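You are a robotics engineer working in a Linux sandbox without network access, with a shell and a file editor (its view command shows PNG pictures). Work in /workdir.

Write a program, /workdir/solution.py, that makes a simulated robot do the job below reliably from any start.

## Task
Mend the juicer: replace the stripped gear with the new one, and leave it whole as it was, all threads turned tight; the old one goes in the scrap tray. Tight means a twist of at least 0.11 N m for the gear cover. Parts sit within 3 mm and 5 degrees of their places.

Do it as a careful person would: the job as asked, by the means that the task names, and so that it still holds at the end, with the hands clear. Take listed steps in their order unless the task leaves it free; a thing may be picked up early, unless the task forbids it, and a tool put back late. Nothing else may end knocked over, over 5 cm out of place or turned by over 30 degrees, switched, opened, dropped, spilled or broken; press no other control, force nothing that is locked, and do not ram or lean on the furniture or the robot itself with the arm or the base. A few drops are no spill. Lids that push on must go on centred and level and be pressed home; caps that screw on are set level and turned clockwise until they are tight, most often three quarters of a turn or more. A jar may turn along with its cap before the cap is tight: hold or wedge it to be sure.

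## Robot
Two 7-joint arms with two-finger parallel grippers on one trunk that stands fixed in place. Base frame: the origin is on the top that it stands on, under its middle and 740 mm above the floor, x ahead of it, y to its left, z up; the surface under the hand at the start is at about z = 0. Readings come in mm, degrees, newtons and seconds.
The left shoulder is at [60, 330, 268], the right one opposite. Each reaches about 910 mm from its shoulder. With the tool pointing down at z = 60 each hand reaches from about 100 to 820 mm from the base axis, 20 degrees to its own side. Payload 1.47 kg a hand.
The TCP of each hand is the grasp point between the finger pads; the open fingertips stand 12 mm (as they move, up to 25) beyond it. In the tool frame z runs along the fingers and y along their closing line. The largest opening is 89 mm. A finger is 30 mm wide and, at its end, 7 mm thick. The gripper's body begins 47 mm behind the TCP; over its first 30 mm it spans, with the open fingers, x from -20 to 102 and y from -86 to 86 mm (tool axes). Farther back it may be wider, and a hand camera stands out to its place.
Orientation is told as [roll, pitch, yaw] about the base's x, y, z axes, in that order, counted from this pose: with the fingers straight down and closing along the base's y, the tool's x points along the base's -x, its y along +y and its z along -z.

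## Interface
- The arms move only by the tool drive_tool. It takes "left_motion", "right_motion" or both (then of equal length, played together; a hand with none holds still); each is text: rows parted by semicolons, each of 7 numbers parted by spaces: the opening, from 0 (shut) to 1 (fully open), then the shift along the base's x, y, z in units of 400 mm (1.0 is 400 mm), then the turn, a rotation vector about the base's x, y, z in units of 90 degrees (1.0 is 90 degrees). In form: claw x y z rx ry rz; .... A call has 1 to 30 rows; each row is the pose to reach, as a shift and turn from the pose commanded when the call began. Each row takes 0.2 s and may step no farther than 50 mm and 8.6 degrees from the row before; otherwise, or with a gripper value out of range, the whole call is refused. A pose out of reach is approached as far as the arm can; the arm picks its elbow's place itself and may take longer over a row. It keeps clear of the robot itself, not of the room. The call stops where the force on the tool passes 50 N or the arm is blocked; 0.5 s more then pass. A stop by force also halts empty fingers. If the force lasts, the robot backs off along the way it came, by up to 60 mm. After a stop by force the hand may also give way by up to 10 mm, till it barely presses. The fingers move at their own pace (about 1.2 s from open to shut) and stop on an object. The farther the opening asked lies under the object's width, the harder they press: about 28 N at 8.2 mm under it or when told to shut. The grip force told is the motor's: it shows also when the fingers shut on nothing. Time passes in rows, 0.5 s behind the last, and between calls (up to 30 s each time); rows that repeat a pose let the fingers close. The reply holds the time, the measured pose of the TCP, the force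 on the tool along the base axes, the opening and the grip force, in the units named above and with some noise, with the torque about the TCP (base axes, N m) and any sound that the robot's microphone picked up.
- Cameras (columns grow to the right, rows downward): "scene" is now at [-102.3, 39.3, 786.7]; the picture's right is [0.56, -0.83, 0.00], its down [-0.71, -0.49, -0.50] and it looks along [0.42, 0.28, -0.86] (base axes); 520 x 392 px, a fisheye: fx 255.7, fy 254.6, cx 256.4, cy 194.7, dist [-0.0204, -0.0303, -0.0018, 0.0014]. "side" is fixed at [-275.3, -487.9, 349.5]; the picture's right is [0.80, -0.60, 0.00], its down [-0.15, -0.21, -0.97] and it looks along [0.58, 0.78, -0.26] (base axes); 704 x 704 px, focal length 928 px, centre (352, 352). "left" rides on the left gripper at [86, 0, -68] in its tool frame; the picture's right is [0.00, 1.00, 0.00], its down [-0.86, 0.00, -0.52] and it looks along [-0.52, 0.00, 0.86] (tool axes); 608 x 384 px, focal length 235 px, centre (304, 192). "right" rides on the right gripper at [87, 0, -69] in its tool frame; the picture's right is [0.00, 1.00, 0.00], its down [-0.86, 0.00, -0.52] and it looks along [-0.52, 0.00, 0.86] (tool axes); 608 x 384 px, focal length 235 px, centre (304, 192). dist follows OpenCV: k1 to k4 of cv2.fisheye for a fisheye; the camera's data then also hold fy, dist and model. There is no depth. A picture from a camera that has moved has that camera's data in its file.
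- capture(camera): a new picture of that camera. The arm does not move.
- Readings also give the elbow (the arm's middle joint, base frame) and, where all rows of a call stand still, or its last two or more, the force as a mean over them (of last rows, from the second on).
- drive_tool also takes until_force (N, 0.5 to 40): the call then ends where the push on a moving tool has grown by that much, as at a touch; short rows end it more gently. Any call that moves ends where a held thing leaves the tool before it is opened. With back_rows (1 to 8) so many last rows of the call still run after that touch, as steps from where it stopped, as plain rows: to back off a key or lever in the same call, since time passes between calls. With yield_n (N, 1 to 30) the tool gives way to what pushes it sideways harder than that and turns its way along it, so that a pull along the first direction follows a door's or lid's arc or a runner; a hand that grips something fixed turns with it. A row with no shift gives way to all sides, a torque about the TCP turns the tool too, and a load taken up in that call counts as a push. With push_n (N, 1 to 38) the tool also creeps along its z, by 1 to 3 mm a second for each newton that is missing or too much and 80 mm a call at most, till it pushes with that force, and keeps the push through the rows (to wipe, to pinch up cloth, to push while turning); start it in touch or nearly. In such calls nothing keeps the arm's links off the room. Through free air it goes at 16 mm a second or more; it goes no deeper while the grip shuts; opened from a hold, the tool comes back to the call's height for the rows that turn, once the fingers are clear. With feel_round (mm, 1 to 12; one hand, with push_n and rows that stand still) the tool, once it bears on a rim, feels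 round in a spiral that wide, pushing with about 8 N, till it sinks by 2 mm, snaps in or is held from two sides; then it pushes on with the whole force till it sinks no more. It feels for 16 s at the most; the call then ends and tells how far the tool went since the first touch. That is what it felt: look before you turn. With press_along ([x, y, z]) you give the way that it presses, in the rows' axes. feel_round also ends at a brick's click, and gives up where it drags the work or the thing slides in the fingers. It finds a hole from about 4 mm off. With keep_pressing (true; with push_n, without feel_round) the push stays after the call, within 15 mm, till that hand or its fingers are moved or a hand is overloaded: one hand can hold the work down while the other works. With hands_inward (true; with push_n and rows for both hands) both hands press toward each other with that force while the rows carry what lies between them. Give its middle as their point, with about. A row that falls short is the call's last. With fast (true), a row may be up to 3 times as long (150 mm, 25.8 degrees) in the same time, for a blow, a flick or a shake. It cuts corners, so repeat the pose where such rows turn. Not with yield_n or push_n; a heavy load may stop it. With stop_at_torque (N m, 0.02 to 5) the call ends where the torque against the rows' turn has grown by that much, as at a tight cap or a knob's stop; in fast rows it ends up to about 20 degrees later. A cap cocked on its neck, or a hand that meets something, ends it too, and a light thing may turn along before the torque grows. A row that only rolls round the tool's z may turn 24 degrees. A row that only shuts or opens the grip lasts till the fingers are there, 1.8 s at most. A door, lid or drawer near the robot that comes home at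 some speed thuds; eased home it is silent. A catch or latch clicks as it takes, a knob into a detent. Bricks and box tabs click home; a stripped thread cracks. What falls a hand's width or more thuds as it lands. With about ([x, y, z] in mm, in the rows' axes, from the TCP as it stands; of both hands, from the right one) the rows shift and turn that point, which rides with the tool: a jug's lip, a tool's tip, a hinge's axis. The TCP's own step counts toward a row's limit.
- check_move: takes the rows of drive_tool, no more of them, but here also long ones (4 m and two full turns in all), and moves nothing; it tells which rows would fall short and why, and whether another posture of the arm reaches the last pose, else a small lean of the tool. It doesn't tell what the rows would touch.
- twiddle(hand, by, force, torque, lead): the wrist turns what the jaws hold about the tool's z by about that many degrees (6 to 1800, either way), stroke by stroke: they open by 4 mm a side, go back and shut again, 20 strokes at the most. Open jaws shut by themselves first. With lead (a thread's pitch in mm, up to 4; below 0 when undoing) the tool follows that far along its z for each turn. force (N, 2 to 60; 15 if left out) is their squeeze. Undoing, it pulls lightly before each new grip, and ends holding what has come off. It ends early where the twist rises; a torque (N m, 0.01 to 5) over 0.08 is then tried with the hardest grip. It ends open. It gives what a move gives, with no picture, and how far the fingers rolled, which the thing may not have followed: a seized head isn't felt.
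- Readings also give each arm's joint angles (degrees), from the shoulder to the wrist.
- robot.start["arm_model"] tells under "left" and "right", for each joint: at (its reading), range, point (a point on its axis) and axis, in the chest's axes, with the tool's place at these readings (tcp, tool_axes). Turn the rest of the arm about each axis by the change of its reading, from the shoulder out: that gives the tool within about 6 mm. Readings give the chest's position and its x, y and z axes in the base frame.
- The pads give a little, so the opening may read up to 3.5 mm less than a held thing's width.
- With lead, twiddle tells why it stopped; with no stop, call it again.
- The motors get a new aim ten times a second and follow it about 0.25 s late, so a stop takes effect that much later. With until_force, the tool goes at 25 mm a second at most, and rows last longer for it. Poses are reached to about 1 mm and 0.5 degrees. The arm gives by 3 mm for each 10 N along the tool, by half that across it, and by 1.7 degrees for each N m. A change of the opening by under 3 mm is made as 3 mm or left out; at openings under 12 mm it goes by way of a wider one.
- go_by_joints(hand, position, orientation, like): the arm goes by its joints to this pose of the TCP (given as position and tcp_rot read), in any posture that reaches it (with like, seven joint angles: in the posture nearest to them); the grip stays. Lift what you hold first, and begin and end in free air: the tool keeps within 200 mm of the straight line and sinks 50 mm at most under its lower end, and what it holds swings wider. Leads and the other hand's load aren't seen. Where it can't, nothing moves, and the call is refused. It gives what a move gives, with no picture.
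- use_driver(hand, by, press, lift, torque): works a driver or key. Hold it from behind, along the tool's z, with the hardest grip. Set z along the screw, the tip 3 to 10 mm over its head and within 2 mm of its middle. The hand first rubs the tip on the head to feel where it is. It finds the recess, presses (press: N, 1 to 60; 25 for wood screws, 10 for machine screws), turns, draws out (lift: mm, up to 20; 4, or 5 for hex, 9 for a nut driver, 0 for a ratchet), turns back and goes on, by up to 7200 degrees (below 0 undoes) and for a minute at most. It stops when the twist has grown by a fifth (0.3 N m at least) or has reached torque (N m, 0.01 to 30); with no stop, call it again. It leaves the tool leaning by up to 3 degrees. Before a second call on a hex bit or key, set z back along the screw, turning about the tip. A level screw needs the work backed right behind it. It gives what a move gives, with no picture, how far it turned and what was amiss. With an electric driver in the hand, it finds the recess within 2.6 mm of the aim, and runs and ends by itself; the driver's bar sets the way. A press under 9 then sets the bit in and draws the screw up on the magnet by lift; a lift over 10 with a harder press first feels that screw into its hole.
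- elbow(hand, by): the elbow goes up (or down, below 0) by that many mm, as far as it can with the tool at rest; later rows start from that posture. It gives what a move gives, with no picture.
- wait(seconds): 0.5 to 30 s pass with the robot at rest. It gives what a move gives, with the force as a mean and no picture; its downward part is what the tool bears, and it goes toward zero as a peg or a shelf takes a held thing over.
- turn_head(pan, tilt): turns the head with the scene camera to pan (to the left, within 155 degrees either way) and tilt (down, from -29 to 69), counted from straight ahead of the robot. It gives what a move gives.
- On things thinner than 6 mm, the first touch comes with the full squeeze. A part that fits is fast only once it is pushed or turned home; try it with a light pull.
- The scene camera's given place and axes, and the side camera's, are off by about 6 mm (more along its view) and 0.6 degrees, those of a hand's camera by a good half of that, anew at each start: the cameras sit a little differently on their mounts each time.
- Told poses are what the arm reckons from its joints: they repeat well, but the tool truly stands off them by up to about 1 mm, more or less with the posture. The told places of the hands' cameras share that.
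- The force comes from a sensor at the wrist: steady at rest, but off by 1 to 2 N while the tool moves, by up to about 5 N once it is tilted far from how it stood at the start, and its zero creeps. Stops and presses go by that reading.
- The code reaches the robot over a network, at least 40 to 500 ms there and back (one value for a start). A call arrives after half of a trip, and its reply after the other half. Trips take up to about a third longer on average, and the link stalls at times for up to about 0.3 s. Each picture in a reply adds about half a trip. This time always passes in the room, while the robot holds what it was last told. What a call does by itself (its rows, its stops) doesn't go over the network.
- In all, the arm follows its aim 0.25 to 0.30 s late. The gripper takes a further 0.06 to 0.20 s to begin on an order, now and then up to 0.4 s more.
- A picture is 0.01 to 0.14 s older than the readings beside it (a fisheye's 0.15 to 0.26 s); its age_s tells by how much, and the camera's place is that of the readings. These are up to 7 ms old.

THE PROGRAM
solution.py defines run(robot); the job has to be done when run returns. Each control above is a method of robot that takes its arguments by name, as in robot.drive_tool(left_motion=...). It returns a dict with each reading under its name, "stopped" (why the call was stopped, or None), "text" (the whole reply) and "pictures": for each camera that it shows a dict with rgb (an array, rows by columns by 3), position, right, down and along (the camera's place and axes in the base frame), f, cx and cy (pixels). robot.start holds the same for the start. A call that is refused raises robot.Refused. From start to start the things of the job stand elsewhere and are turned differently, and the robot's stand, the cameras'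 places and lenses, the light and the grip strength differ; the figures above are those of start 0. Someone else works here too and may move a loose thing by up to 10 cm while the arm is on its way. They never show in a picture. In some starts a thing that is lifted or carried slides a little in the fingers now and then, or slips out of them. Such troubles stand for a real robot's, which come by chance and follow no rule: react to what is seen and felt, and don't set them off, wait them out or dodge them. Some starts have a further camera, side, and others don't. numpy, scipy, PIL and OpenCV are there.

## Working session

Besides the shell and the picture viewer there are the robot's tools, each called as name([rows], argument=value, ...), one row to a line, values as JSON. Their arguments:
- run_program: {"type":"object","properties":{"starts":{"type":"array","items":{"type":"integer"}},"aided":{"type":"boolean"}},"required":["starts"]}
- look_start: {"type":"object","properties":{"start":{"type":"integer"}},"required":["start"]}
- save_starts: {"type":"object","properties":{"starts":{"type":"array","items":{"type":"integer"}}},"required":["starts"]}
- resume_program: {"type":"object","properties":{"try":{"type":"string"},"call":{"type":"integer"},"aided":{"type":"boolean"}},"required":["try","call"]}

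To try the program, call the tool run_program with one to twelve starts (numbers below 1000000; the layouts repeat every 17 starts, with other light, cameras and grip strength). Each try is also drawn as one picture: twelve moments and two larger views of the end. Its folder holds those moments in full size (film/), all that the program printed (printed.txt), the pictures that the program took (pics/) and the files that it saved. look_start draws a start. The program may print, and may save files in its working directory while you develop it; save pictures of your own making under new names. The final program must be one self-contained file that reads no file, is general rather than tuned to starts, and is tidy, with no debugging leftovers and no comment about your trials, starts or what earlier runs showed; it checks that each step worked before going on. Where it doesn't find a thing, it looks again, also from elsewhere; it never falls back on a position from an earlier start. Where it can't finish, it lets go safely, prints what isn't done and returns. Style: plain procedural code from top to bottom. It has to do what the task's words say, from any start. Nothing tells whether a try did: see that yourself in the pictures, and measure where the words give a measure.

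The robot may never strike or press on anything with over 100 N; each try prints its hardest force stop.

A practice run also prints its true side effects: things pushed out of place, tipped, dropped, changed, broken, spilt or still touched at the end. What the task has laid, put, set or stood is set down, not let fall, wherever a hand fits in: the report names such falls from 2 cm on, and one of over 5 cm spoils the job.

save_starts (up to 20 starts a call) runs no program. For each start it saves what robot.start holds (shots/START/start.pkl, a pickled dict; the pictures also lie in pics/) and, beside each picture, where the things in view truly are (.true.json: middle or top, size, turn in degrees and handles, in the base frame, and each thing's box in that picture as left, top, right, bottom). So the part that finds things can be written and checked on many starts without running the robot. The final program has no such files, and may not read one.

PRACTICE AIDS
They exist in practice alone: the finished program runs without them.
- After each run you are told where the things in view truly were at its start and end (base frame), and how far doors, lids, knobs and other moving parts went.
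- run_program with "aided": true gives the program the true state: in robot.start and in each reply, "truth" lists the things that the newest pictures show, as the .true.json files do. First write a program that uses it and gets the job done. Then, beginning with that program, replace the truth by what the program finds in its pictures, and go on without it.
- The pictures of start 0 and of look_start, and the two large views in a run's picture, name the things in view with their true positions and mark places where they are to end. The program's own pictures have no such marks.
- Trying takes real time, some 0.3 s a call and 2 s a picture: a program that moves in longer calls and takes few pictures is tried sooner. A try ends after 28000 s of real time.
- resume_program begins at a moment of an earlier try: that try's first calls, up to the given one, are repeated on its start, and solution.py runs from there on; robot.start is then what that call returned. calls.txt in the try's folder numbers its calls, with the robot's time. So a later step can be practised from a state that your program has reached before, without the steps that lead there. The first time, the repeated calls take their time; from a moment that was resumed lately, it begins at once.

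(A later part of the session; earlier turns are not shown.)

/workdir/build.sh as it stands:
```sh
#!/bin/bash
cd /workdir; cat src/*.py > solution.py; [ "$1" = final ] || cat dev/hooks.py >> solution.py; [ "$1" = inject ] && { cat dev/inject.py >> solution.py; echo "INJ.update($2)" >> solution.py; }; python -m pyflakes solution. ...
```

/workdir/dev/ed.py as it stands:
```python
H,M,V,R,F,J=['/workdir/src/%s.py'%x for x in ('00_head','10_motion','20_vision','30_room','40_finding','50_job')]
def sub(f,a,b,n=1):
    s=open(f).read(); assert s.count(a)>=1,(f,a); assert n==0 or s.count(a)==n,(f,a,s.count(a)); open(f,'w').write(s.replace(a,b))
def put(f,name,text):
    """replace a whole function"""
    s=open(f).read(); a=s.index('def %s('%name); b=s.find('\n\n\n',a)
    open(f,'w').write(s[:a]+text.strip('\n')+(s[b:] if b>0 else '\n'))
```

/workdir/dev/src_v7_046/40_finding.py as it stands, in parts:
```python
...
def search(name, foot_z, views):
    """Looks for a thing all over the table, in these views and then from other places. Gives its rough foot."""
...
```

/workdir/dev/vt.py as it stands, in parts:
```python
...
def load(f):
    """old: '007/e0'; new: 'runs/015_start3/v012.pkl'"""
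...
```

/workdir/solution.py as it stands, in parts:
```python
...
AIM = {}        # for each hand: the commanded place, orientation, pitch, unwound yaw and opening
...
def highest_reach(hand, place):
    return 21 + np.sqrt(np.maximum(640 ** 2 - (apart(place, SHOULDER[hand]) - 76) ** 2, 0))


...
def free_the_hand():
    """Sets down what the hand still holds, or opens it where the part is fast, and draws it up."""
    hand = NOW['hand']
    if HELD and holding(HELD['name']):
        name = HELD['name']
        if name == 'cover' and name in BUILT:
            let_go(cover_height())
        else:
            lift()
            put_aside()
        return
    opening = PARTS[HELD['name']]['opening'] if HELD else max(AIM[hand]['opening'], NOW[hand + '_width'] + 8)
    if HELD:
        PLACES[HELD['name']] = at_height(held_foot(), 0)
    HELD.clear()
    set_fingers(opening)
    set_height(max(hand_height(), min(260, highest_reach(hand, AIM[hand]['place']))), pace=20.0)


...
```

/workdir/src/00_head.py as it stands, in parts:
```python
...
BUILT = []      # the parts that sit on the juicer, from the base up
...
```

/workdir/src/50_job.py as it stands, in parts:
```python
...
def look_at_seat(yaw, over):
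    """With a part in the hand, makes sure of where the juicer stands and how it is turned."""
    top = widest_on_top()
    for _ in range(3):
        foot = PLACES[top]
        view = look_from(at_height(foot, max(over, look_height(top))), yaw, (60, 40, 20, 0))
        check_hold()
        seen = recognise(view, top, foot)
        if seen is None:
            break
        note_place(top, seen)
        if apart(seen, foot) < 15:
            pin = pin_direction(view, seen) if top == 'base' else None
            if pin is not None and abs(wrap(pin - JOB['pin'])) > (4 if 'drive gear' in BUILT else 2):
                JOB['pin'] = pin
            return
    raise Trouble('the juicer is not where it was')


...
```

```bash
cd /workdir && python - <<'E'
exec(open('dev/ed.py').read())
sub(J,"min(260, highest_reach(hand, AIM[hand]['place']))","min(310, highest_reach(hand, AIM[hand]['place']))")
E
./build.sh final; cp solution.py dev/final_053.py
```

```text
1638 solution.py
```

run_program(starts=[240,241,242,243,244,245,246,247,248,249,250,251])

```text
start 240: the program ran to its end; ended at 608 s after 361 calls; force stops 0; side effects: none; picture: runs/053_start240/film.png
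truly, at the start (base frame, mm): juicer base middle [403.0, -263.0, 40.0], turned -134.0 degrees; new gear middle [151.0, -245.0, 10.0], turned 99.0 degrees; juice jug middle [396.0, -271.0, 115.0], turned -134.0 degrees; strainer middle [403.0, -263.0, 147.0], turned -134.0 degrees; juicing cone middle [403.0, -263.0, 165.0], turned -134.0 degrees; gear cover middle [403.0, -263.0, 87.0], turned -134.0 degrees; press scrap top [235.0, -400.0, 4.0], turned -90.0 degrees; ring gear middle [270.0, -550.0, 29.0], turned -90.0 degrees; planet carrier middle [315.0, -610.0, 23.0], turned -90.0 degrees; juicer leaflet middle [576.0, 110.0, 133.0], turned -106.0 degrees; scrap tray middle [235.0, -400.0, 13.0], turned -90.0 degrees; nylon planet gear middle [320.0, -680.0, 19.0], turned -90.0 degrees; gear board middle [270.0, -640.0, 12.0], turned 0.0 degrees; steel planet gear middle [320.0, -730.0, 19.0], turned -90.0 degrees
truly, at the end (base frame, mm): juicer base middle [403.0, -263.0, 40.0], turned -134.0 degrees; new gear middle [380.0, -287.0, 72.0], turned -105.0 degrees; juice jug middle [396.0, -270.0, 115.0], turned -134.0 degrees; strainer middle [404.0, -262.0, 147.0], turned -134.0 degrees; juicing cone middle [404.0, -263.0, 165.0], turned 106.0 degrees; gear cover middle [403.0, -263.0, 87.0], turned -7.0 degrees; stripped gear middle [238.0, -399.0, 14.0], turned -59.0 degrees; press scrap top [235.0, -400.0, 4.0], turned -90.0 degrees; scrap tray middle [235.0, -400.0, 13.0], turned -90.0 degrees; ring gear middle [270.0, -550.0, 29.0], turned -90.0 degrees
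Done. The gear cover took a twist of 0.18 N m.

start 241: the program ran to its end; ended at 496 s after 310 calls; force stops 0; side effects: none; picture: runs/053_start241/film.png
truly, at the start (base frame, mm): juicer base middle [241.0, 227.0, 40.0], turned -93.0 degrees; new gear middle [142.0, 119.0, 10.0], turned -168.0 degrees; juice jug middle [240.0, 216.0, 115.0], turned -93.0 degrees; strainer middle [241.0, 227.0, 147.0], turned -93.0 degrees; juicing cone middle [241.0, 227.0, 165.0], turned -93.0 degrees; gear cover middle [241.0, 227.0, 87.0], turned -93.0 degrees; press scrap top [185.0, -50.0, 4.0], turned -90.0 degrees; juicer leaflet middle [482.0, 534.0, 133.0], turned -87.0 degrees; scrap tray middle [185.0, -50.0, 13.0], turned -90.0 degrees
truly, at the end (base frame, mm): juicer base middle [241.0, 227.0, 40.0], turned -93.0 degrees; new gear middle [239.0, 193.0, 72.0], turned 148.0 degrees; juice jug middle [241.0, 217.0, 115.0], turned -94.0 degrees; strainer middle [241.0, 228.0, 147.0], turned -94.0 degrees; juicing cone middle [241.0, 227.0, 165.0], turned -93.0 degrees; gear cover middle [241.0, 227.0, 87.0], turned -82.0 degrees; stripped gear middle [189.0, -49.0, 14.0], turned -91.0 degrees; press scrap top [185.0, -50.0, 4.0], turned -90.0 degrees; scrap tray middle [185.0, -50.0, 13.0], turned -90.0 degrees; juicer leaflet middle [482.0, 534.0, 133.0], turned -87.0 degrees
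Done. The gear cover took a twist of 0.19 N m.

start 242: the program ran to its end; ended at 464 s after 317 calls; force stops 0; side effects: none; picture: runs/053_start242/film.png
truly, at the start (base frame, mm): juicer base middle [311.0, 186.0, 40.0], turned -97.0 degrees; new gear middle [144.0, 164.0, 10.0], turned -107.0 degrees; juice jug middle [310.0, 175.0, 115.0], turned -97.0 degrees; strainer middle [311.0, 186.0, 147.0], turned -97.0 degrees; juicing cone middle [311.0, 186.0, 165.0], turned -97.0 degrees; gear cover middle [311.0, 186.0, 87.0], turned -97.0 degrees; press scrap top [185.0, -50.0, 4.0], turned -90.0 degrees; juicer leaflet middle [422.0, 544.0, 133.0], turned -85.0 degrees
truly, at the end (base frame, mm): juicer base middle [311.0, 186.0, 40.0], turned -97.0 degrees; new gear middle [307.0, 152.0, 72.0], turned 117.0 degrees; juice jug middle [310.0, 175.0, 115.0], turned -99.0 degrees; strainer middle [311.0, 186.0, 147.0], turned -100.0 degrees; juicing cone middle [312.0, 187.0, 165.0], turned -101.0 degrees; gear cover middle [311.0, 186.0, 87.0], turned -46.0 degrees; stripped gear middle [183.0, -48.0, 13.0], turned -157.0 degrees; press scrap top [185.0, -50.0, 4.0], turned -90.0 degrees; scrap tray middle [185.0, -50.0, 13.0], turned -90.0 degrees; juicer leaflet middle [422.0, 544.0, 133.0], turned -85.0 degrees
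Done. The gear cover took a twist of 0.19 N m.

start 243: the program ran to its end; ended at 439 s after 304 calls; force stops 0; side effects: none; picture: runs/053_start243/film.png
truly, at the start (base frame, mm): juicer base middle [335.0, -194.0, 40.0], turned 77.0 degrees; new gear middle [284.0, -51.0, 10.0], turned 12.0 degrees; juice jug middle [338.0, -184.0, 115.0], turned 77.0 degrees; strainer middle [335.0, -194.0, 147.0], turned 77.0 degrees; juicing cone middle [335.0, -194.0, 165.0], turned 77.0 degrees; gear cover middle [335.0, -194.0, 87.0], turned 77.0 degrees; press scrap top [148.0, -77.0, 4.0], turned -136.0 degrees; juicer leaflet middle [246.0, -584.0, 133.0], turned 124.0 degrees; scrap tray middle [148.0, -77.0, 13.0], turned -136.0 degrees
truly, at the end (base frame, mm): juicer base middle [335.0, -194.0, 40.0], turned 77.0 degrees; new gear middle [343.0, -161.0, 72.0], turned -17.0 degrees; juice jug middle [337.0, -184.0, 115.0], turned 77.0 degrees; strainer middle [334.0, -195.0, 147.0], turned 77.0 degrees; juicing cone middle [336.0, -194.0, 165.0], turned 75.0 degrees; gear cover middle [335.0, -194.0, 87.0], turned -69.0 degrees; stripped gear middle [149.0, -76.0, 13.0], turned 90.0 degrees; press scrap top [148.0, -77.0, 4.0], turned -136.0 degrees; scrap tray middle [148.0, -77.0, 13.0], turned -136.0 degrees
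Done. The gear cover took a twist of 0.17 N m.

start 244: the program ran to its end; ended at 476 s after 307 calls; force stops 0; side effects: none; picture: runs/053_start244/film.png
truly, at the start (base frame, mm): juicer base middle [310.0, -61.0, 40.0], turned 74.0 degrees; new gear middle [332.0, -243.0, 10.0], turned 148.0 degrees; juice jug middle [313.0, -51.0, 115.0], turned 74.0 degrees; strainer middle [310.0, -61.0, 147.0], turned 74.0 degrees; juicing cone middle [310.0, -61.0, 165.0], turned 74.0 degrees; gear cover middle [310.0, -61.0, 87.0], turned 74.0 degrees; press scrap top [165.0, 46.0, 4.0], turned -142.0 degrees; scrap tray middle [165.0, 46.0, 13.0], turned -142.0 degrees
truly, at the end (base frame, mm): juicer base middle [310.0, -61.0, 40.0], turned 74.0 degrees; juice jug middle [313.0, -51.0, 115.0], turned 73.0 degrees; strainer middle [310.0, -62.0, 147.0], turned 73.0 degrees; juicing cone middle [310.0, -62.0, 165.0], turned 74.0 degrees; gear cover middle [310.0, -61.0, 87.0], turned -71.0 degrees; stripped gear middle [163.0, 41.0, 13.0], turned 179.0 degrees; press scrap top [165.0, 46.0, 4.0], turned -142.0 degrees; scrap tray middle [165.0, 46.0, 13.0], turned -142.0 degrees
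Done. The gear cover took a twist of 0.18 N m.

start 245: the program ran to its end; ended at 552 s after 321 calls; force stops 0; side effects: none; picture: runs/053_start245/film.png
truly, at the start (base frame, mm): juicer base middle [277.0, 204.0, 40.0], turned -111.0 degrees; new gear middle [104.0, -53.0, 10.0], turned -28.0 degrees; juice jug middle [273.0, 194.0, 115.0], turned -111.0 degrees; strainer middle [277.0, 204.0, 147.0], turned -111.0 degrees; juicing cone middle [277.0, 204.0, 165.0], turned -111.0 degrees; gear cover middle [277.0, 204.0, 87.0], turned -111.0 degrees; press scrap top [235.0, -200.0, 4.0], turned -90.0 degrees; juicer leaflet middle [528.0, 364.0, 133.0], turned -76.0 degrees; scrap tray middle [235.0, -200.0, 13.0], turned -90.0 degrees
truly, at the end (base frame, mm): juicer base middle [277.0, 204.0, 40.0], turned -111.0 degrees; new gear middle [264.0, 173.0, 72.0], turned 46.0 degrees; juice jug middle [272.0, 194.0, 115.0], turned -112.0 degrees; strainer middle [276.0, 204.0, 147.0], turned -112.0 degrees; juicing cone middle [276.0, 204.0, 165.0], turned -111.0 degrees; gear cover middle [277.0, 204.0, 87.0], turned -66.0 degrees; stripped gear middle [239.0, -199.0, 13.0], turned -111.0 degrees; press scrap top [235.0, -200.0, 4.0], turned -90.0 degrees; juicer leaflet middle [528.0, 364.0, 133.0], turned -76.0 degrees
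Done. The gear cover took a twist of 0.19 N m.

start 246: the program ran to its end; ended at 503 s after 303 calls; force stops 0; side effects: none; picture: runs/053_start246/film.png
truly, at the start (base frame, mm): juicer base middle [244.0, 287.0, 40.0], turned -67.0 degrees; new gear middle [261.0, 21.0, 10.0], turned 69.0 degrees; juice jug middle [248.0, 277.0, 115.0], turned -67.0 degrees; strainer middle [244.0, 287.0, 147.0], turned -67.0 degrees; juicing cone middle [244.0, 287.0, 165.0], turned -67.0 degrees; gear cover middle [244.0, 287.0, 87.0], turned -67.0 degrees; press scrap top [157.0, 24.0, 4.0], turned -81.0 degrees; juicer leaflet middle [543.0, 430.0, 133.0], turned -105.0 degrees
truly, at the end (base frame, mm): juicer base middle [244.0, 287.0, 40.0], turned -67.0 degrees; new gear middle [257.0, 256.0, 72.0], turned 84.0 degrees; juice jug middle [248.0, 277.0, 115.0], turned -66.0 degrees; strainer middle [244.0, 287.0, 147.0], turned -66.0 degrees; juicing cone middle [244.0, 288.0, 165.0], turned -67.0 degrees; gear cover middle [244.0, 287.0, 87.0], turned 152.0 degrees; stripped gear middle [156.0, 27.0, 14.0], turned -66.0 degrees; press scrap top [157.0, 24.0, 4.0], turned -81.0 degrees; juicer leaflet middle [543.0, 430.0, 133.0], turned -105.0 degrees; scrap tray middle [157.0, 24.0, 13.0], turned -81.0 degrees
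Done. The gear cover took a twist of 0.18 N m.

start 247: the program ran to its end; ended at 553 s after 315 calls; force stops 0; side effects: none; picture: runs/053_start247/film.png
truly, at the start (base frame, mm): juicer base middle [279.0, 275.0, 40.0], turned -154.0 degrees; new gear middle [165.0, 118.0, 10.0], turned -96.0 degrees; juice jug middle [270.0, 271.0, 115.0], turned -154.0 degrees; strainer middle [279.0, 275.0, 147.0], turned -154.0 degrees; juicing cone middle [279.0, 275.0, 165.0], turned -154.0 degrees; gear cover middle [279.0, 275.0, 87.0], turned -154.0 degrees; press scrap top [143.0, -11.0, 4.0], turned -10.0 degrees; juicer leaflet middle [526.0, 362.0, 133.0], turned -89.0 degrees; drill leaflet middle [539.0, -520.0, 133.0], turned -90.0 degrees; nylon planet gear middle [270.0, -330.0, 19.0], turned -90.0 degrees; steel planet gear middle [270.0, -380.0, 19.0], turned -90.0 degrees; planet carrier middle [265.0, -260.0, 23.0], turned -90.0 degrees; nylon planet gear middle [220.0, -330.0, 19.0], turned -90.0 degrees; steel planet gear middle [220.0, -380.0, 19.0], turned -90.0 degrees; gear board middle [220.0, -290.0, 12.0], turned 0.0 degrees; ring gear middle [220.0, -200.0, 29.0], turned -90.0 degrees
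truly, at the end (base frame, mm): juicer base middle [279.0, 275.0, 40.0], turned -154.0 degrees; new gear middle [249.0, 261.0, 72.0], turned -66.0 degrees; juice jug middle [269.0, 271.0, 115.0], turned -155.0 degrees; strainer middle [279.0, 275.0, 147.0], turned -155.0 degrees; juicing cone middle [279.0, 276.0, 165.0], turned -154.0 degrees; gear cover middle [279.0, 275.0, 87.0], turned -139.0 degrees; stripped gear middle [142.0, -14.0, 14.0], turned -169.0 degrees; press scrap top [143.0, -11.0, 4.0], turned -10.0 degrees; juicer leaflet middle [526.0, 362.0, 133.0], turned -89.0 degrees; scrap tray middle [143.0, -11.0, 13.0], turned -10.0 degrees
Done. The gear cover took a twist of 0.19 N m.

start 248: the program ran to its end; ended at 475 s after 308 calls; force stops 0; side effects: none; picture: runs/053_start248/film.png
truly, at the start (base frame, mm): juicer base middle [170.0, 182.0, 40.0], turned -86.0 degrees; new gear middle [241.0, -51.0, 10.0], turned 81.0 degrees; juice jug middle [171.0, 171.0, 115.0], turned -86.0 degrees; strainer middle [170.0, 182.0, 147.0], turned -86.0 degrees; juicing cone middle [170.0, 182.0, 165.0], turned -86.0 degrees; gear cover middle [170.0, 182.0, 87.0], turned -86.0 degrees; press scrap top [235.0, -200.0, 4.0], turned -90.0 degrees; juicer leaflet middle [489.0, 417.0, 133.0], turned -99.0 degrees; scrap tray middle [235.0, -200.0, 13.0], turned -90.0 degrees
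truly, at the end (base frame, mm): juicer base middle [170.0, 182.0, 40.0], turned -86.0 degrees; new gear middle [173.0, 148.0, 72.0], turned 81.0 degrees; juice jug middle [171.0, 171.0, 115.0], turned -89.0 degrees; strainer middle [171.0, 182.0, 147.0], turned -89.0 degrees; juicing cone middle [171.0, 182.0, 165.0], turned -71.0 degrees; gear cover middle [170.0, 182.0, 87.0], turned 144.0 degrees; stripped gear middle [238.0, -199.0, 13.0], turned -86.0 degrees; press scrap top [235.0, -200.0, 4.0], turned -90.0 degrees
Done. The gear cover took a twist of 0.18 N m.

start 249: the program ran to its end; ended at 524 s after 340 calls; force stops 0; side effects: none; picture: runs/053_start249/film.png
truly, at the start (base frame, mm): juicer base middle [182.0, 25.0, 40.0], turned -90.0 degrees; new gear middle [186.0, -96.0, 10.0], turned -29.0 degrees; juice jug middle [182.0, 14.0, 115.0], turned -90.0 degrees; strainer middle [181.0, 25.0, 147.0], turned -90.0 degrees; juicing cone middle [181.0, 25.0, 165.0], turned -90.0 degrees; gear cover middle [182.0, 25.0, 87.0], turned -90.0 degrees; press scrap top [251.0, -274.0, 4.0], turned -152.0 degrees; juicer leaflet middle [463.0, 252.0, 133.0], turned -98.0 degrees; scrap tray middle [251.0, -274.0, 13.0], turned -152.0 degrees
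truly, at the end (base frame, mm): juicer base middle [182.0, 25.0, 40.0], turned -90.0 degrees; new gear middle [182.0, -9.0, 72.0], turned 121.0 degrees; drive gear middle [182.0, 25.0, 122.0], turned -91.0 degrees; juice jug middle [182.0, 14.0, 115.0], turned -90.0 degrees; strainer middle [182.0, 25.0, 147.0], turned -90.0 degrees; juicing cone middle [182.0, 25.0, 165.0], turned -90.0 degrees; gear cover middle [182.0, 25.0, 87.0], turned -42.0 degrees; stripped gear middle [252.0, -274.0, 14.0], turned 75.0 degrees; press scrap top [251.0, -274.0, 4.0], turned -152.0 degrees; juicer leaflet middle [463.0, 252.0, 133.0], turned -98.0 degrees; scrap tray middle [251.0, -274.0, 13.0], turned -152.0 degrees
Done. The gear cover took a twist of 0.19 N m.

start 250: the program ran to its end; ended at 503 s after 312 calls; force stops 0; side effects: none; picture: runs/053_start250/film.png
truly, at the start (base frame, mm): juicer base middle [347.0, 184.0, 40.0], turned -108.0 degrees; new gear middle [95.0, -49.0, 10.0], turned -167.0 degrees; juice jug middle [344.0, 174.0, 115.0], turned -108.0 degrees; strainer middle [347.0, 184.0, 147.0], turned -108.0 degrees; juicing cone middle [347.0, 184.0, 165.0], turned -108.0 degrees; gear cover middle [347.0, 184.0, 87.0], turned -108.0 degrees; press scrap top [206.0, 39.0, 4.0], turned 111.0 degrees; scrap tray middle [206.0, 39.0, 13.0], turned 111.0 degrees; juicer leaflet middle [659.0, 142.0, 133.0], turned -141.0 degrees
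truly, at the end (base frame, mm): juicer base middle [347.0, 184.0, 40.0], turned -108.0 degrees; new gear middle [336.0, 151.0, 72.0], turned -77.0 degrees; juice jug middle [343.0, 174.0, 115.0], turned -109.0 degrees; strainer middle [347.0, 184.0, 147.0], turned -109.0 degrees; juicing cone middle [347.0, 184.0, 165.0], turned -107.0 degrees; gear cover middle [347.0, 184.0, 87.0], turned -38.0 degrees; stripped gear middle [211.0, 34.0, 14.0], turned -108.0 degrees; press scrap top [206.0, 39.0, 4.0], turned 110.0 degrees; scrap tray middle [206.0, 39.0, 13.0], turned 110.0 degrees; juicer leaflet middle [659.0, 142.0, 133.0], turned -141.0 degrees
Done. The gear cover took a twist of 0.16 N m.

start 251: the program ran to its end; ended at 464 s after 307 calls; force stops 0; side effects: none; picture: runs/053_start251/film.png
truly, at the start (base frame, mm): juicer base middle [328.0, -125.0, 40.0], turned 90.0 degrees; new gear middle [139.0, -89.0, 10.0], turned 149.0 degrees; juice jug middle [328.0, -114.0, 115.0], turned 90.0 degrees; strainer middle [328.0, -125.0, 147.0], turned 90.0 degrees; juicing cone middle [328.0, -125.0, 165.0], turned 90.0 degrees; gear cover middle [328.0, -125.0, 87.0], turned 90.0 degrees; press scrap top [159.0, 52.0, 4.0], turned -144.0 degrees; juicer leaflet middle [314.0, -588.0, 133.0], turned 147.0 degrees; scrap tray middle [159.0, 52.0, 13.0], turned -144.0 degrees
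truly, at the end (base frame, mm): juicer base middle [328.0, -125.0, 40.0], turned 90.0 degrees; new gear middle [328.0, -92.0, 72.0], turned 74.0 degrees; juice jug middle [328.0, -115.0, 115.0], turned 91.0 degrees; strainer middle [328.0, -125.0, 147.0], turned 91.0 degrees; juicing cone middle [329.0, -126.0, 165.0], turned 90.0 degrees; gear cover middle [328.0, -125.0, 87.0], turned -57.0 degrees; stripped gear middle [156.0, 47.0, 14.0], turned 89.0 degrees; press scrap top [159.0, 52.0, 4.0], turned -144.0 degrees; scrap tray middle [159.0, 52.0, 13.0], turned -144.0 degrees
Done. The gear cover took a twist of 0.18 N m.
```

```bash
cd /workdir && cat > dev/yawerr.py <<'E'
import glob,pickle,numpy as np,sys
w=lambda a:(a+180)%360-180
out=[]
for d in sorted(glob.glob('runs/0[2-9]*_start*')):
    try:
        if 'Done.' not in open(d+'/printed.txt').read(): continue
    except: continue
    vs=sorted(glob.glob(d+'/v[0-9]*.pkl'))
    if len(vs)<20 or d<'runs/029': continue
    T={};pins=[];b0=None
    for v in vs:
        p=pickle.load(open(v,'rb'))
        for t in p['truth'] or []:
            if 'centre' in t: T[t['name']]=t
        if p['pin'] is not None and 'juicer base' in T:
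            b=T['juicer base']['yaw']
            if not pins or abs(p['pin']-pins[-1][0])>1e-6: pins.append((p['pin'],w(p['pin']-b),b,(p['stack'] or [''])[0][5:20]))
    if not pins or 'juice jug' not in T: continue
    b=T['juicer base']['yaw']
    out.append((pins[0][1],w(pins[-1][0]-b),w(T['juice jug']['yaw']-b),w(b-pins[0][2]),w(p['handle']-T['juice jug']['yaw']) if p['handle'] is not None else 0))
    if abs(out[-1][2])>1.5 or abs(out[-1][3])>1: print(d[5:],np.round(out[-1],1),[(round(x[1],1),x[3]) for x in pins])
A=np.array(out); print(len(A),'first pin err, last pin err, jug err, base turned, last handle err'); print(A.mean(0).round(2),A.std(0).round(2),abs(A).max(0).round(1))
E
python dev/yawerr.py
```

```text
029_start73 [-0.2  2.6  3.  -3.  -0.6] [(np.float64(-0.2), 'cone table'), (np.float64(-0.1), 'old gear tray'), (np.float64(-2.9), 'new gear base'), (np.float64(-0.4), 'drive gear base')]
029_start74 [-0.3  4.5  4.  -5.  -0.7] [(np.float64(-0.3), 'cone table'), (np.float64(-0.4), 'old gear tray'), (np.float64(-0.5), 'drive gear base')]
030_start73 [-0.2 -1.6 -2.  -2.  -0.6] [(np.float64(-0.2), 'cone table'), (np.float64(-0.4), 'old gear tray'), (np.float64(-0.5), 'drive gear base'), (np.float64(-3.6), 'drive gear base')]
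030_start91 [ 0.4  1.6  2.  -2.  -1.3] [(np.float64(0.4), 'cone table'), (np.float64(-0.1), 'old gear tray'), (np.float64(-0.4), 'drive gear base')]
030_start93 [-0.  -0.3  0.   5.  -1.4] [(np.float64(-0.0), 'cone table'), (np.float64(-0.0), 'old gear tray'), (np.float64(-0.3), 'drive gear base')]
031_start73 [-0.3 -4.2 -4.   0.  -1. ] [(np.float64(-0.3), 'cone table'), (np.float64(-0.3), 'old gear tray'), (np.float64(-2.9), 'new gear base'), (np.float64(0.1), 'drive gear base'), (np.float64(-4.2), 'drive gear base')]
031_start91 [ 0.1 -3.3 -3.   0.  -1.3] [(np.float64(0.1), 'cone table'), (np.float64(0.0), 'old gear tray'), (np.float64(-0.1), 'drive gear base'), (np.float64(-3.3), 'cover base')]
041_start124 [-0.2 -1.6 -2.  -1.  -0.1] [(np.float64(-0.2), 'cone table'), (np.float64(0.0), 'old gear tray'), (np.float64(-0.4), 'drive gear base'), (np.float64(-2.6), 'drive gear base')]
78 first pin err, last pin err, jug err, base turned, last handle err
[-0.08 -0.09 -0.06 -0.15 -0.05] [0.38 1.07 1.08 0.95 0.8 ] [1.  4.5 4.  5.  1.8]
```

```bash
cd /workdir && cat > dev/pinstat.py <<'E'
import glob,re,numpy as np,collections
w=lambda a:(a+180)%360-180
E=collections.defaultdict(list)
for f in sorted(glob.glob('runs/0[2-9]*_start*/log.txt')):
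    if f<'runs/029': continue
    import pickle
    mv=None;v=None
    for l in open(f):
        s=l.strip()
        if s.startswith('> move'): mv=s[7:]
        m=re.search(r'capture (v\d+)',s)
        if m: v=m[1]
        if s.startswith('< pin_direction'):
            p=pickle.load(open(f[:-7]+v+'.pkl','rb'))
            t=[t for t in p['truth'] or [] if t['name']=='juicer base']
            if not t: continue
            val=s.split('= ')[1].strip()
            E[mv].append((None if val=='None' else w(float(val)-t[0]['yaw']),f[5:-8],v))
for k,e in E.items():
    x=np.array([a[0] for a in e if a[0] is not None])
    print(k,len(e),'found',len(x),'mean %.2f std %.2f'%(x.mean(),x.std()),[(round(a[0],1),a[1],a[2]) for a in e if a[0] is not None and abs(a[0])>1.8])
E
python dev/pinstat.py
```

```text
new gear base 83 found 77 mean -0.36 std 0.84 [(-2.9, '029_start73', 'v023'), (-2.0, '030_start73', 'v023'), (-2.9, '031_start73', 'v023'), (-4.0, '041_start133', 'v023')]
drive gear base 84 found 75 mean 0.00 std 0.98 [(-2.0, '029_start73', 'v027'), (-3.6, '030_start73', 'v026'), (-4.2, '031_start73', 'v026'), (-2.6, '041_start124', 'v030')]
cover base 82 found 44 mean 0.28 std 0.98 [(-1.9, '029_start73', 'v030'), (-3.3, '031_start91', 'v029'), (2.2, '041_start138', 'v037')]
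```

```bash
cd /workdir && tail -50 runs/053_start248/calls.txt | cut -c1-150 | head -30; python - <<'E'
exec(open('dev/ed.py').read())
sub(J,"> (4 if 'drive gear' in BUILT else 2):","> 4.5:")
E
```

```text
259 392.6 s drive_tool
260 394.4 s drive_tool
261 394.5 s check_move
262 397.1 s drive_tool
263 397.2 s capture
264 397.6 s check_move
265 397.7 s check_move
266 403.9 s drive_tool
267 404.0 s capture
268 405.9 s drive_tool
269 408.9 s drive_tool
270 410.8 s drive_tool
271 412.2 s drive_tool
272 412.3 s check_move
273 416.4 s drive_tool
274 423.0 s drive_tool
275 427.6 s drive_tool
276 429.2 s drive_tool
277 431.2 s drive_tool
278 431.3 s check_move
279 436.4 s drive_tool
280 436.4 s capture
281 436.8 s check_move
282 437.8 s drive_tool
283 439.3 s drive_tool
284 442.5 s drive_tool
285 444.3 s drive_tool
286 444.4 s check_move
287 445.4 s drive_tool
288 445.5 s capture
```

```bash
cd /workdir && ./build.sh
```

```text
1722 solution.py
```

run_program(starts=[242,248,234], aided=true)

```text
start 242: the program ran to its end; ended at 461 s after 324 calls; force stops 0; side effects: none; picture: runs/054_start242/film.png
truly, at the start (base frame, mm): juicer base middle [311.0, 186.0, 40.0], turned -97.0 degrees; new gear middle [144.0, 164.0, 10.0], turned -107.0 degrees; juice jug middle [310.0, 175.0, 115.0], turned -97.0 degrees; strainer middle [311.0, 186.0, 147.0], turned -97.0 degrees; juicing cone middle [311.0, 186.0, 165.0], turned -97.0 degrees; gear cover middle [311.0, 186.0, 87.0], turned -97.0 degrees; press scrap top [185.0, -50.0, 4.0], turned -90.0 degrees; juicer leaflet middle [422.0, 544.0, 133.0], turned -85.0 degrees
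truly, at the end (base frame, mm): juicer base middle [311.0, 186.0, 40.0], turned -97.0 degrees; new gear middle [307.0, 153.0, 72.0], turned 13.0 degrees; juice jug middle [310.0, 176.0, 115.0], turned -98.0 degrees; strainer middle [311.0, 187.0, 147.0], turned -98.0 degrees; juicing cone middle [312.0, 187.0, 165.0], turned -100.0 degrees; gear cover middle [311.0, 186.0, 87.0], turned -46.0 degrees; stripped gear middle [183.0, -48.0, 13.0], turned -157.0 degrees; press scrap top [185.0, -50.0, 4.0], turned -90.0 degrees; scrap tray middle [185.0, -50.0, 13.0], turned -90.0 degrees; juicer leaflet middle [422.0, 544.0, 133.0], turned -85.0 degrees
Done. The gear cover took a twist of 0.19 N m.
end 324 calls 44 pics 662 s real; cpu 16

start 248: the program ran to its end; ended at 492 s after 313 calls; force stops 0; side effects: none; picture: runs/054_start248/film.png
truly, at the start (base frame, mm): juicer base middle [170.0, 182.0, 40.0], turned -86.0 degrees; new gear middle [241.0, -51.0, 10.0], turned 81.0 degrees; juice jug middle [171.0, 171.0, 115.0], turned -86.0 degrees; strainer middle [170.0, 182.0, 147.0], turned -86.0 degrees; juicing cone middle [170.0, 182.0, 165.0], turned -86.0 degrees; gear cover middle [170.0, 182.0, 87.0], turned -86.0 degrees; press scrap top [235.0, -200.0, 4.0], turned -90.0 degrees; juicer leaflet middle [489.0, 417.0, 133.0], turned -99.0 degrees; scrap tray middle [235.0, -200.0, 13.0], turned -90.0 degrees
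truly, at the end (base frame, mm): juicer base middle [170.0, 182.0, 40.0], turned -86.0 degrees; new gear middle [173.0, 148.0, 72.0], turned 81.0 degrees; juice jug middle [171.0, 171.0, 115.0], turned -85.0 degrees; strainer middle [170.0, 182.0, 147.0], turned -85.0 degrees; juicing cone middle [170.0, 182.0, 165.0], turned -56.0 degrees; gear cover middle [170.0, 182.0, 87.0], turned 160.0 degrees; stripped gear middle [239.0, -199.0, 14.0], turned -86.0 degrees; press scrap top [235.0, -200.0, 4.0], turned -90.0 degrees
Done. The gear cover took a twist of 0.20 N m.
end 313 calls 40 pics 686 s real; cpu 15

start 234: the program ran to its end; ended at 461 s after 307 calls; force stops 0; side effects: none; picture: runs/054_start234/film.png
truly, at the start (base frame, mm): juicer base middle [328.0, -125.0, 40.0], turned 90.0 degrees; new gear middle [139.0, -89.0, 10.0], turned 149.0 degrees; juice jug middle [328.0, -114.0, 115.0], turned 90.0 degrees; strainer middle [328.0, -125.0, 147.0], turned 90.0 degrees; juicing cone middle [328.0, -125.0, 165.0], turned 90.0 degrees; gear cover middle [328.0, -125.0, 87.0], turned 90.0 degrees; press scrap top [159.0, 52.0, 4.0], turned -144.0 degrees; juicer leaflet middle [314.0, -588.0, 133.0], turned 147.0 degrees
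truly, at the end (base frame, mm): juicer base middle [328.0, -125.0, 40.0], turned 90.0 degrees; juice jug middle [328.0, -115.0, 115.0], turned 92.0 degrees; strainer middle [328.0, -125.0, 147.0], turned 92.0 degrees; juicing cone middle [328.0, -125.0, 165.0], turned 91.0 degrees; gear cover middle [328.0, -125.0, 87.0], turned -55.0 degrees; stripped gear middle [156.0, 56.0, 13.0], turned 165.0 degrees; press scrap top [159.0, 52.0, 4.0], turned -144.0 degrees; scrap tray middle [159.0, 52.0, 13.0], turned -144.0 degrees
Done. The gear cover took a twist of 0.20 N m.
end 307 calls 40 pics 670 s real; cpu 14
```

```bash
cd /workdir && for s in 242 248 234; do echo == $s; grep "pin_direction\|handle_direction\|T strainer" runs/054_start$s/log.txt | sed -e 's/  */ /g' -e 's/\[.*\]//' | tr '\n' ';' | cut -c1-900; echo; done; grep -A32 "> move jug base" runs/054_start234/log.txt | sed -e 's/  */ /g' | grep -v "check_move\|GAP\|H strainer" | cut -c1-150
```

```text
== 242
 T strainer  tilt 0 yaw -97.0 footz 133.0 ; < handle_direction  = -96.70 ; < handle_direction  = None ; < handle_direction  = -97.08 ; < handle_direction  = -97.29 ; < handle_direction  = None ; < pin_direction  = -96.95 ; < pin_direction  = -96.66 ; < pin_direction  = -97.13 ; < handle_direction  = -97.67 ; < handle_direction  = -97.22 ;

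== 248
 T strainer  tilt 0 yaw -86.0 footz 133.0 ; < handle_direction  = -86.11 ; < handle_direction  = -86.04 ; < handle_direction  = -85.58 ; < handle_direction  = -86.80 ; < pin_direction  = -85.38 ; < pin_direction  = -83.37 ; < pin_direction  = None ; < handle_direction  = -85.43 ; < handle_direction  = -84.98 ;

== 234
 T strainer  tilt 0 yaw 90.0 footz 133.0 ; < handle_direction  = 90.26 ; < handle_direction  = 90.73 ; < handle_direction  = 90.38 ; < handle_direction  = None ; < pin_direction  = None ; < pin_direction  = None ; < pin_direction  = None ; < handle_direction  = 120.27 ; < handle_direction  = 91.79 ;

> move jug base
 > grip jug
 > over_handle 
 #265 t390.0 drive ((left_motion 19)) [473.9, -37.4, 160.6] [0.2, -0.1, 120.6] F [0.3, -0.4, -0.1] M [0.06, 0.05, 0.01] w 35.8 J7 -10.3 
 #266 capture v034
 < recognise jug [499.9 -80.1 0.0] = [500.0 -80.1 0.0] err [-1.0 -0.1]
 < handle_direction [500.0 -80.1 0.0] = 120.27 
 < over_handle = ([456.7 -5.8 45.0] 120.26) 
 #267 t392.1 drive ((left_motion 5)) [455.9, -5.7, 102.0] [0.1, -0.1, 120.0] F [0.1, -0.5, 0.1] M [0.07, 0.02, 0.0] w 35.8 J7 -11.4 
 #268 t395.1 drive ((left_motion 12) (until_force 4.00)) [456.8, -5.9, 44.8] [0.1, -0.1, 120.0] F [0.4, -0.3, -0.1] M [0.03, 0.06, 0.0] w 35.8 J7 -8.6
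 #269 t396.8 drive ((left_motion 2)) [456.8, -5.9, 44.5] [0.1, 0.0, 120.0] F [-0.2, 0.1, 0.4] M [0.08, 0.05, 0.0] w 10.9 J7 -8.5 
 > lift 
 #270 t398.2 drive ((left_motion 4) (until_force 9.00)) [456.6, -5.6, 62.3] [0.1, -0.2, 120.0] F [-0.1, -0.1, -2.1] M [0.12, 0.05, 0.0] w 10.9 J7 -9.4
 H juice jug in tool [75.9 -0.6 18.0] tilt 0 footz 17.0
 > bring_to_seat 
 #272 t401.5 drive ((left_motion 12)) [324.5, -38.7, 250.4] [0.1, 0.0, 91.6] F [0.2, -0.3, -1.5] M [0.17, 0.03, 0.0] w 10.9 J7 -36.4 
 H juice jug in tool [75.3 -0.4 18.4] tilt 0 footz 206.0
 #273 t408.2 drive ((left_motion 30) (until_force 3.00)) [324.8, -38.2, 176.0] [0.1, 0.0, 91.6] F [-0.3, -0.3, -1.7] M [0.16, -0.03, 0.01] w 10.9 J7 -
 H juice jug in tool [75.8 -0.1 18.0] tilt 0 footz 132.0
 #274 t412.7 drive ((left_motion 20) (until_force 3.00)) [324.7, -39.0, 133.9] [0.1, 0.0, 91.6] F [0.0, -0.5, -1.5] M [0.19, 0.01, 0.02] w 10.9 J7 -31
 H juice jug in tool [75.0 -0.2 18.9] tilt 0 footz 89.0
 > let_go 89
 #275 t414.3 drive ((left_motion 2)) [324.8, -39.1, 133.9] [0.1, 0.0, 91.6] F [-0.1, -0.1, 0.3] M [0.01, -0.02, 0.01] w 35.8 J7 -31.1 
 H juice jug in tool [76.0 -1.1 18.9] tilt 0 footz 89.0
```

```bash
cd /workdir && ./build.sh final; cp solution.py dev/final_055.py
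```

```text
1638 solution.py
```

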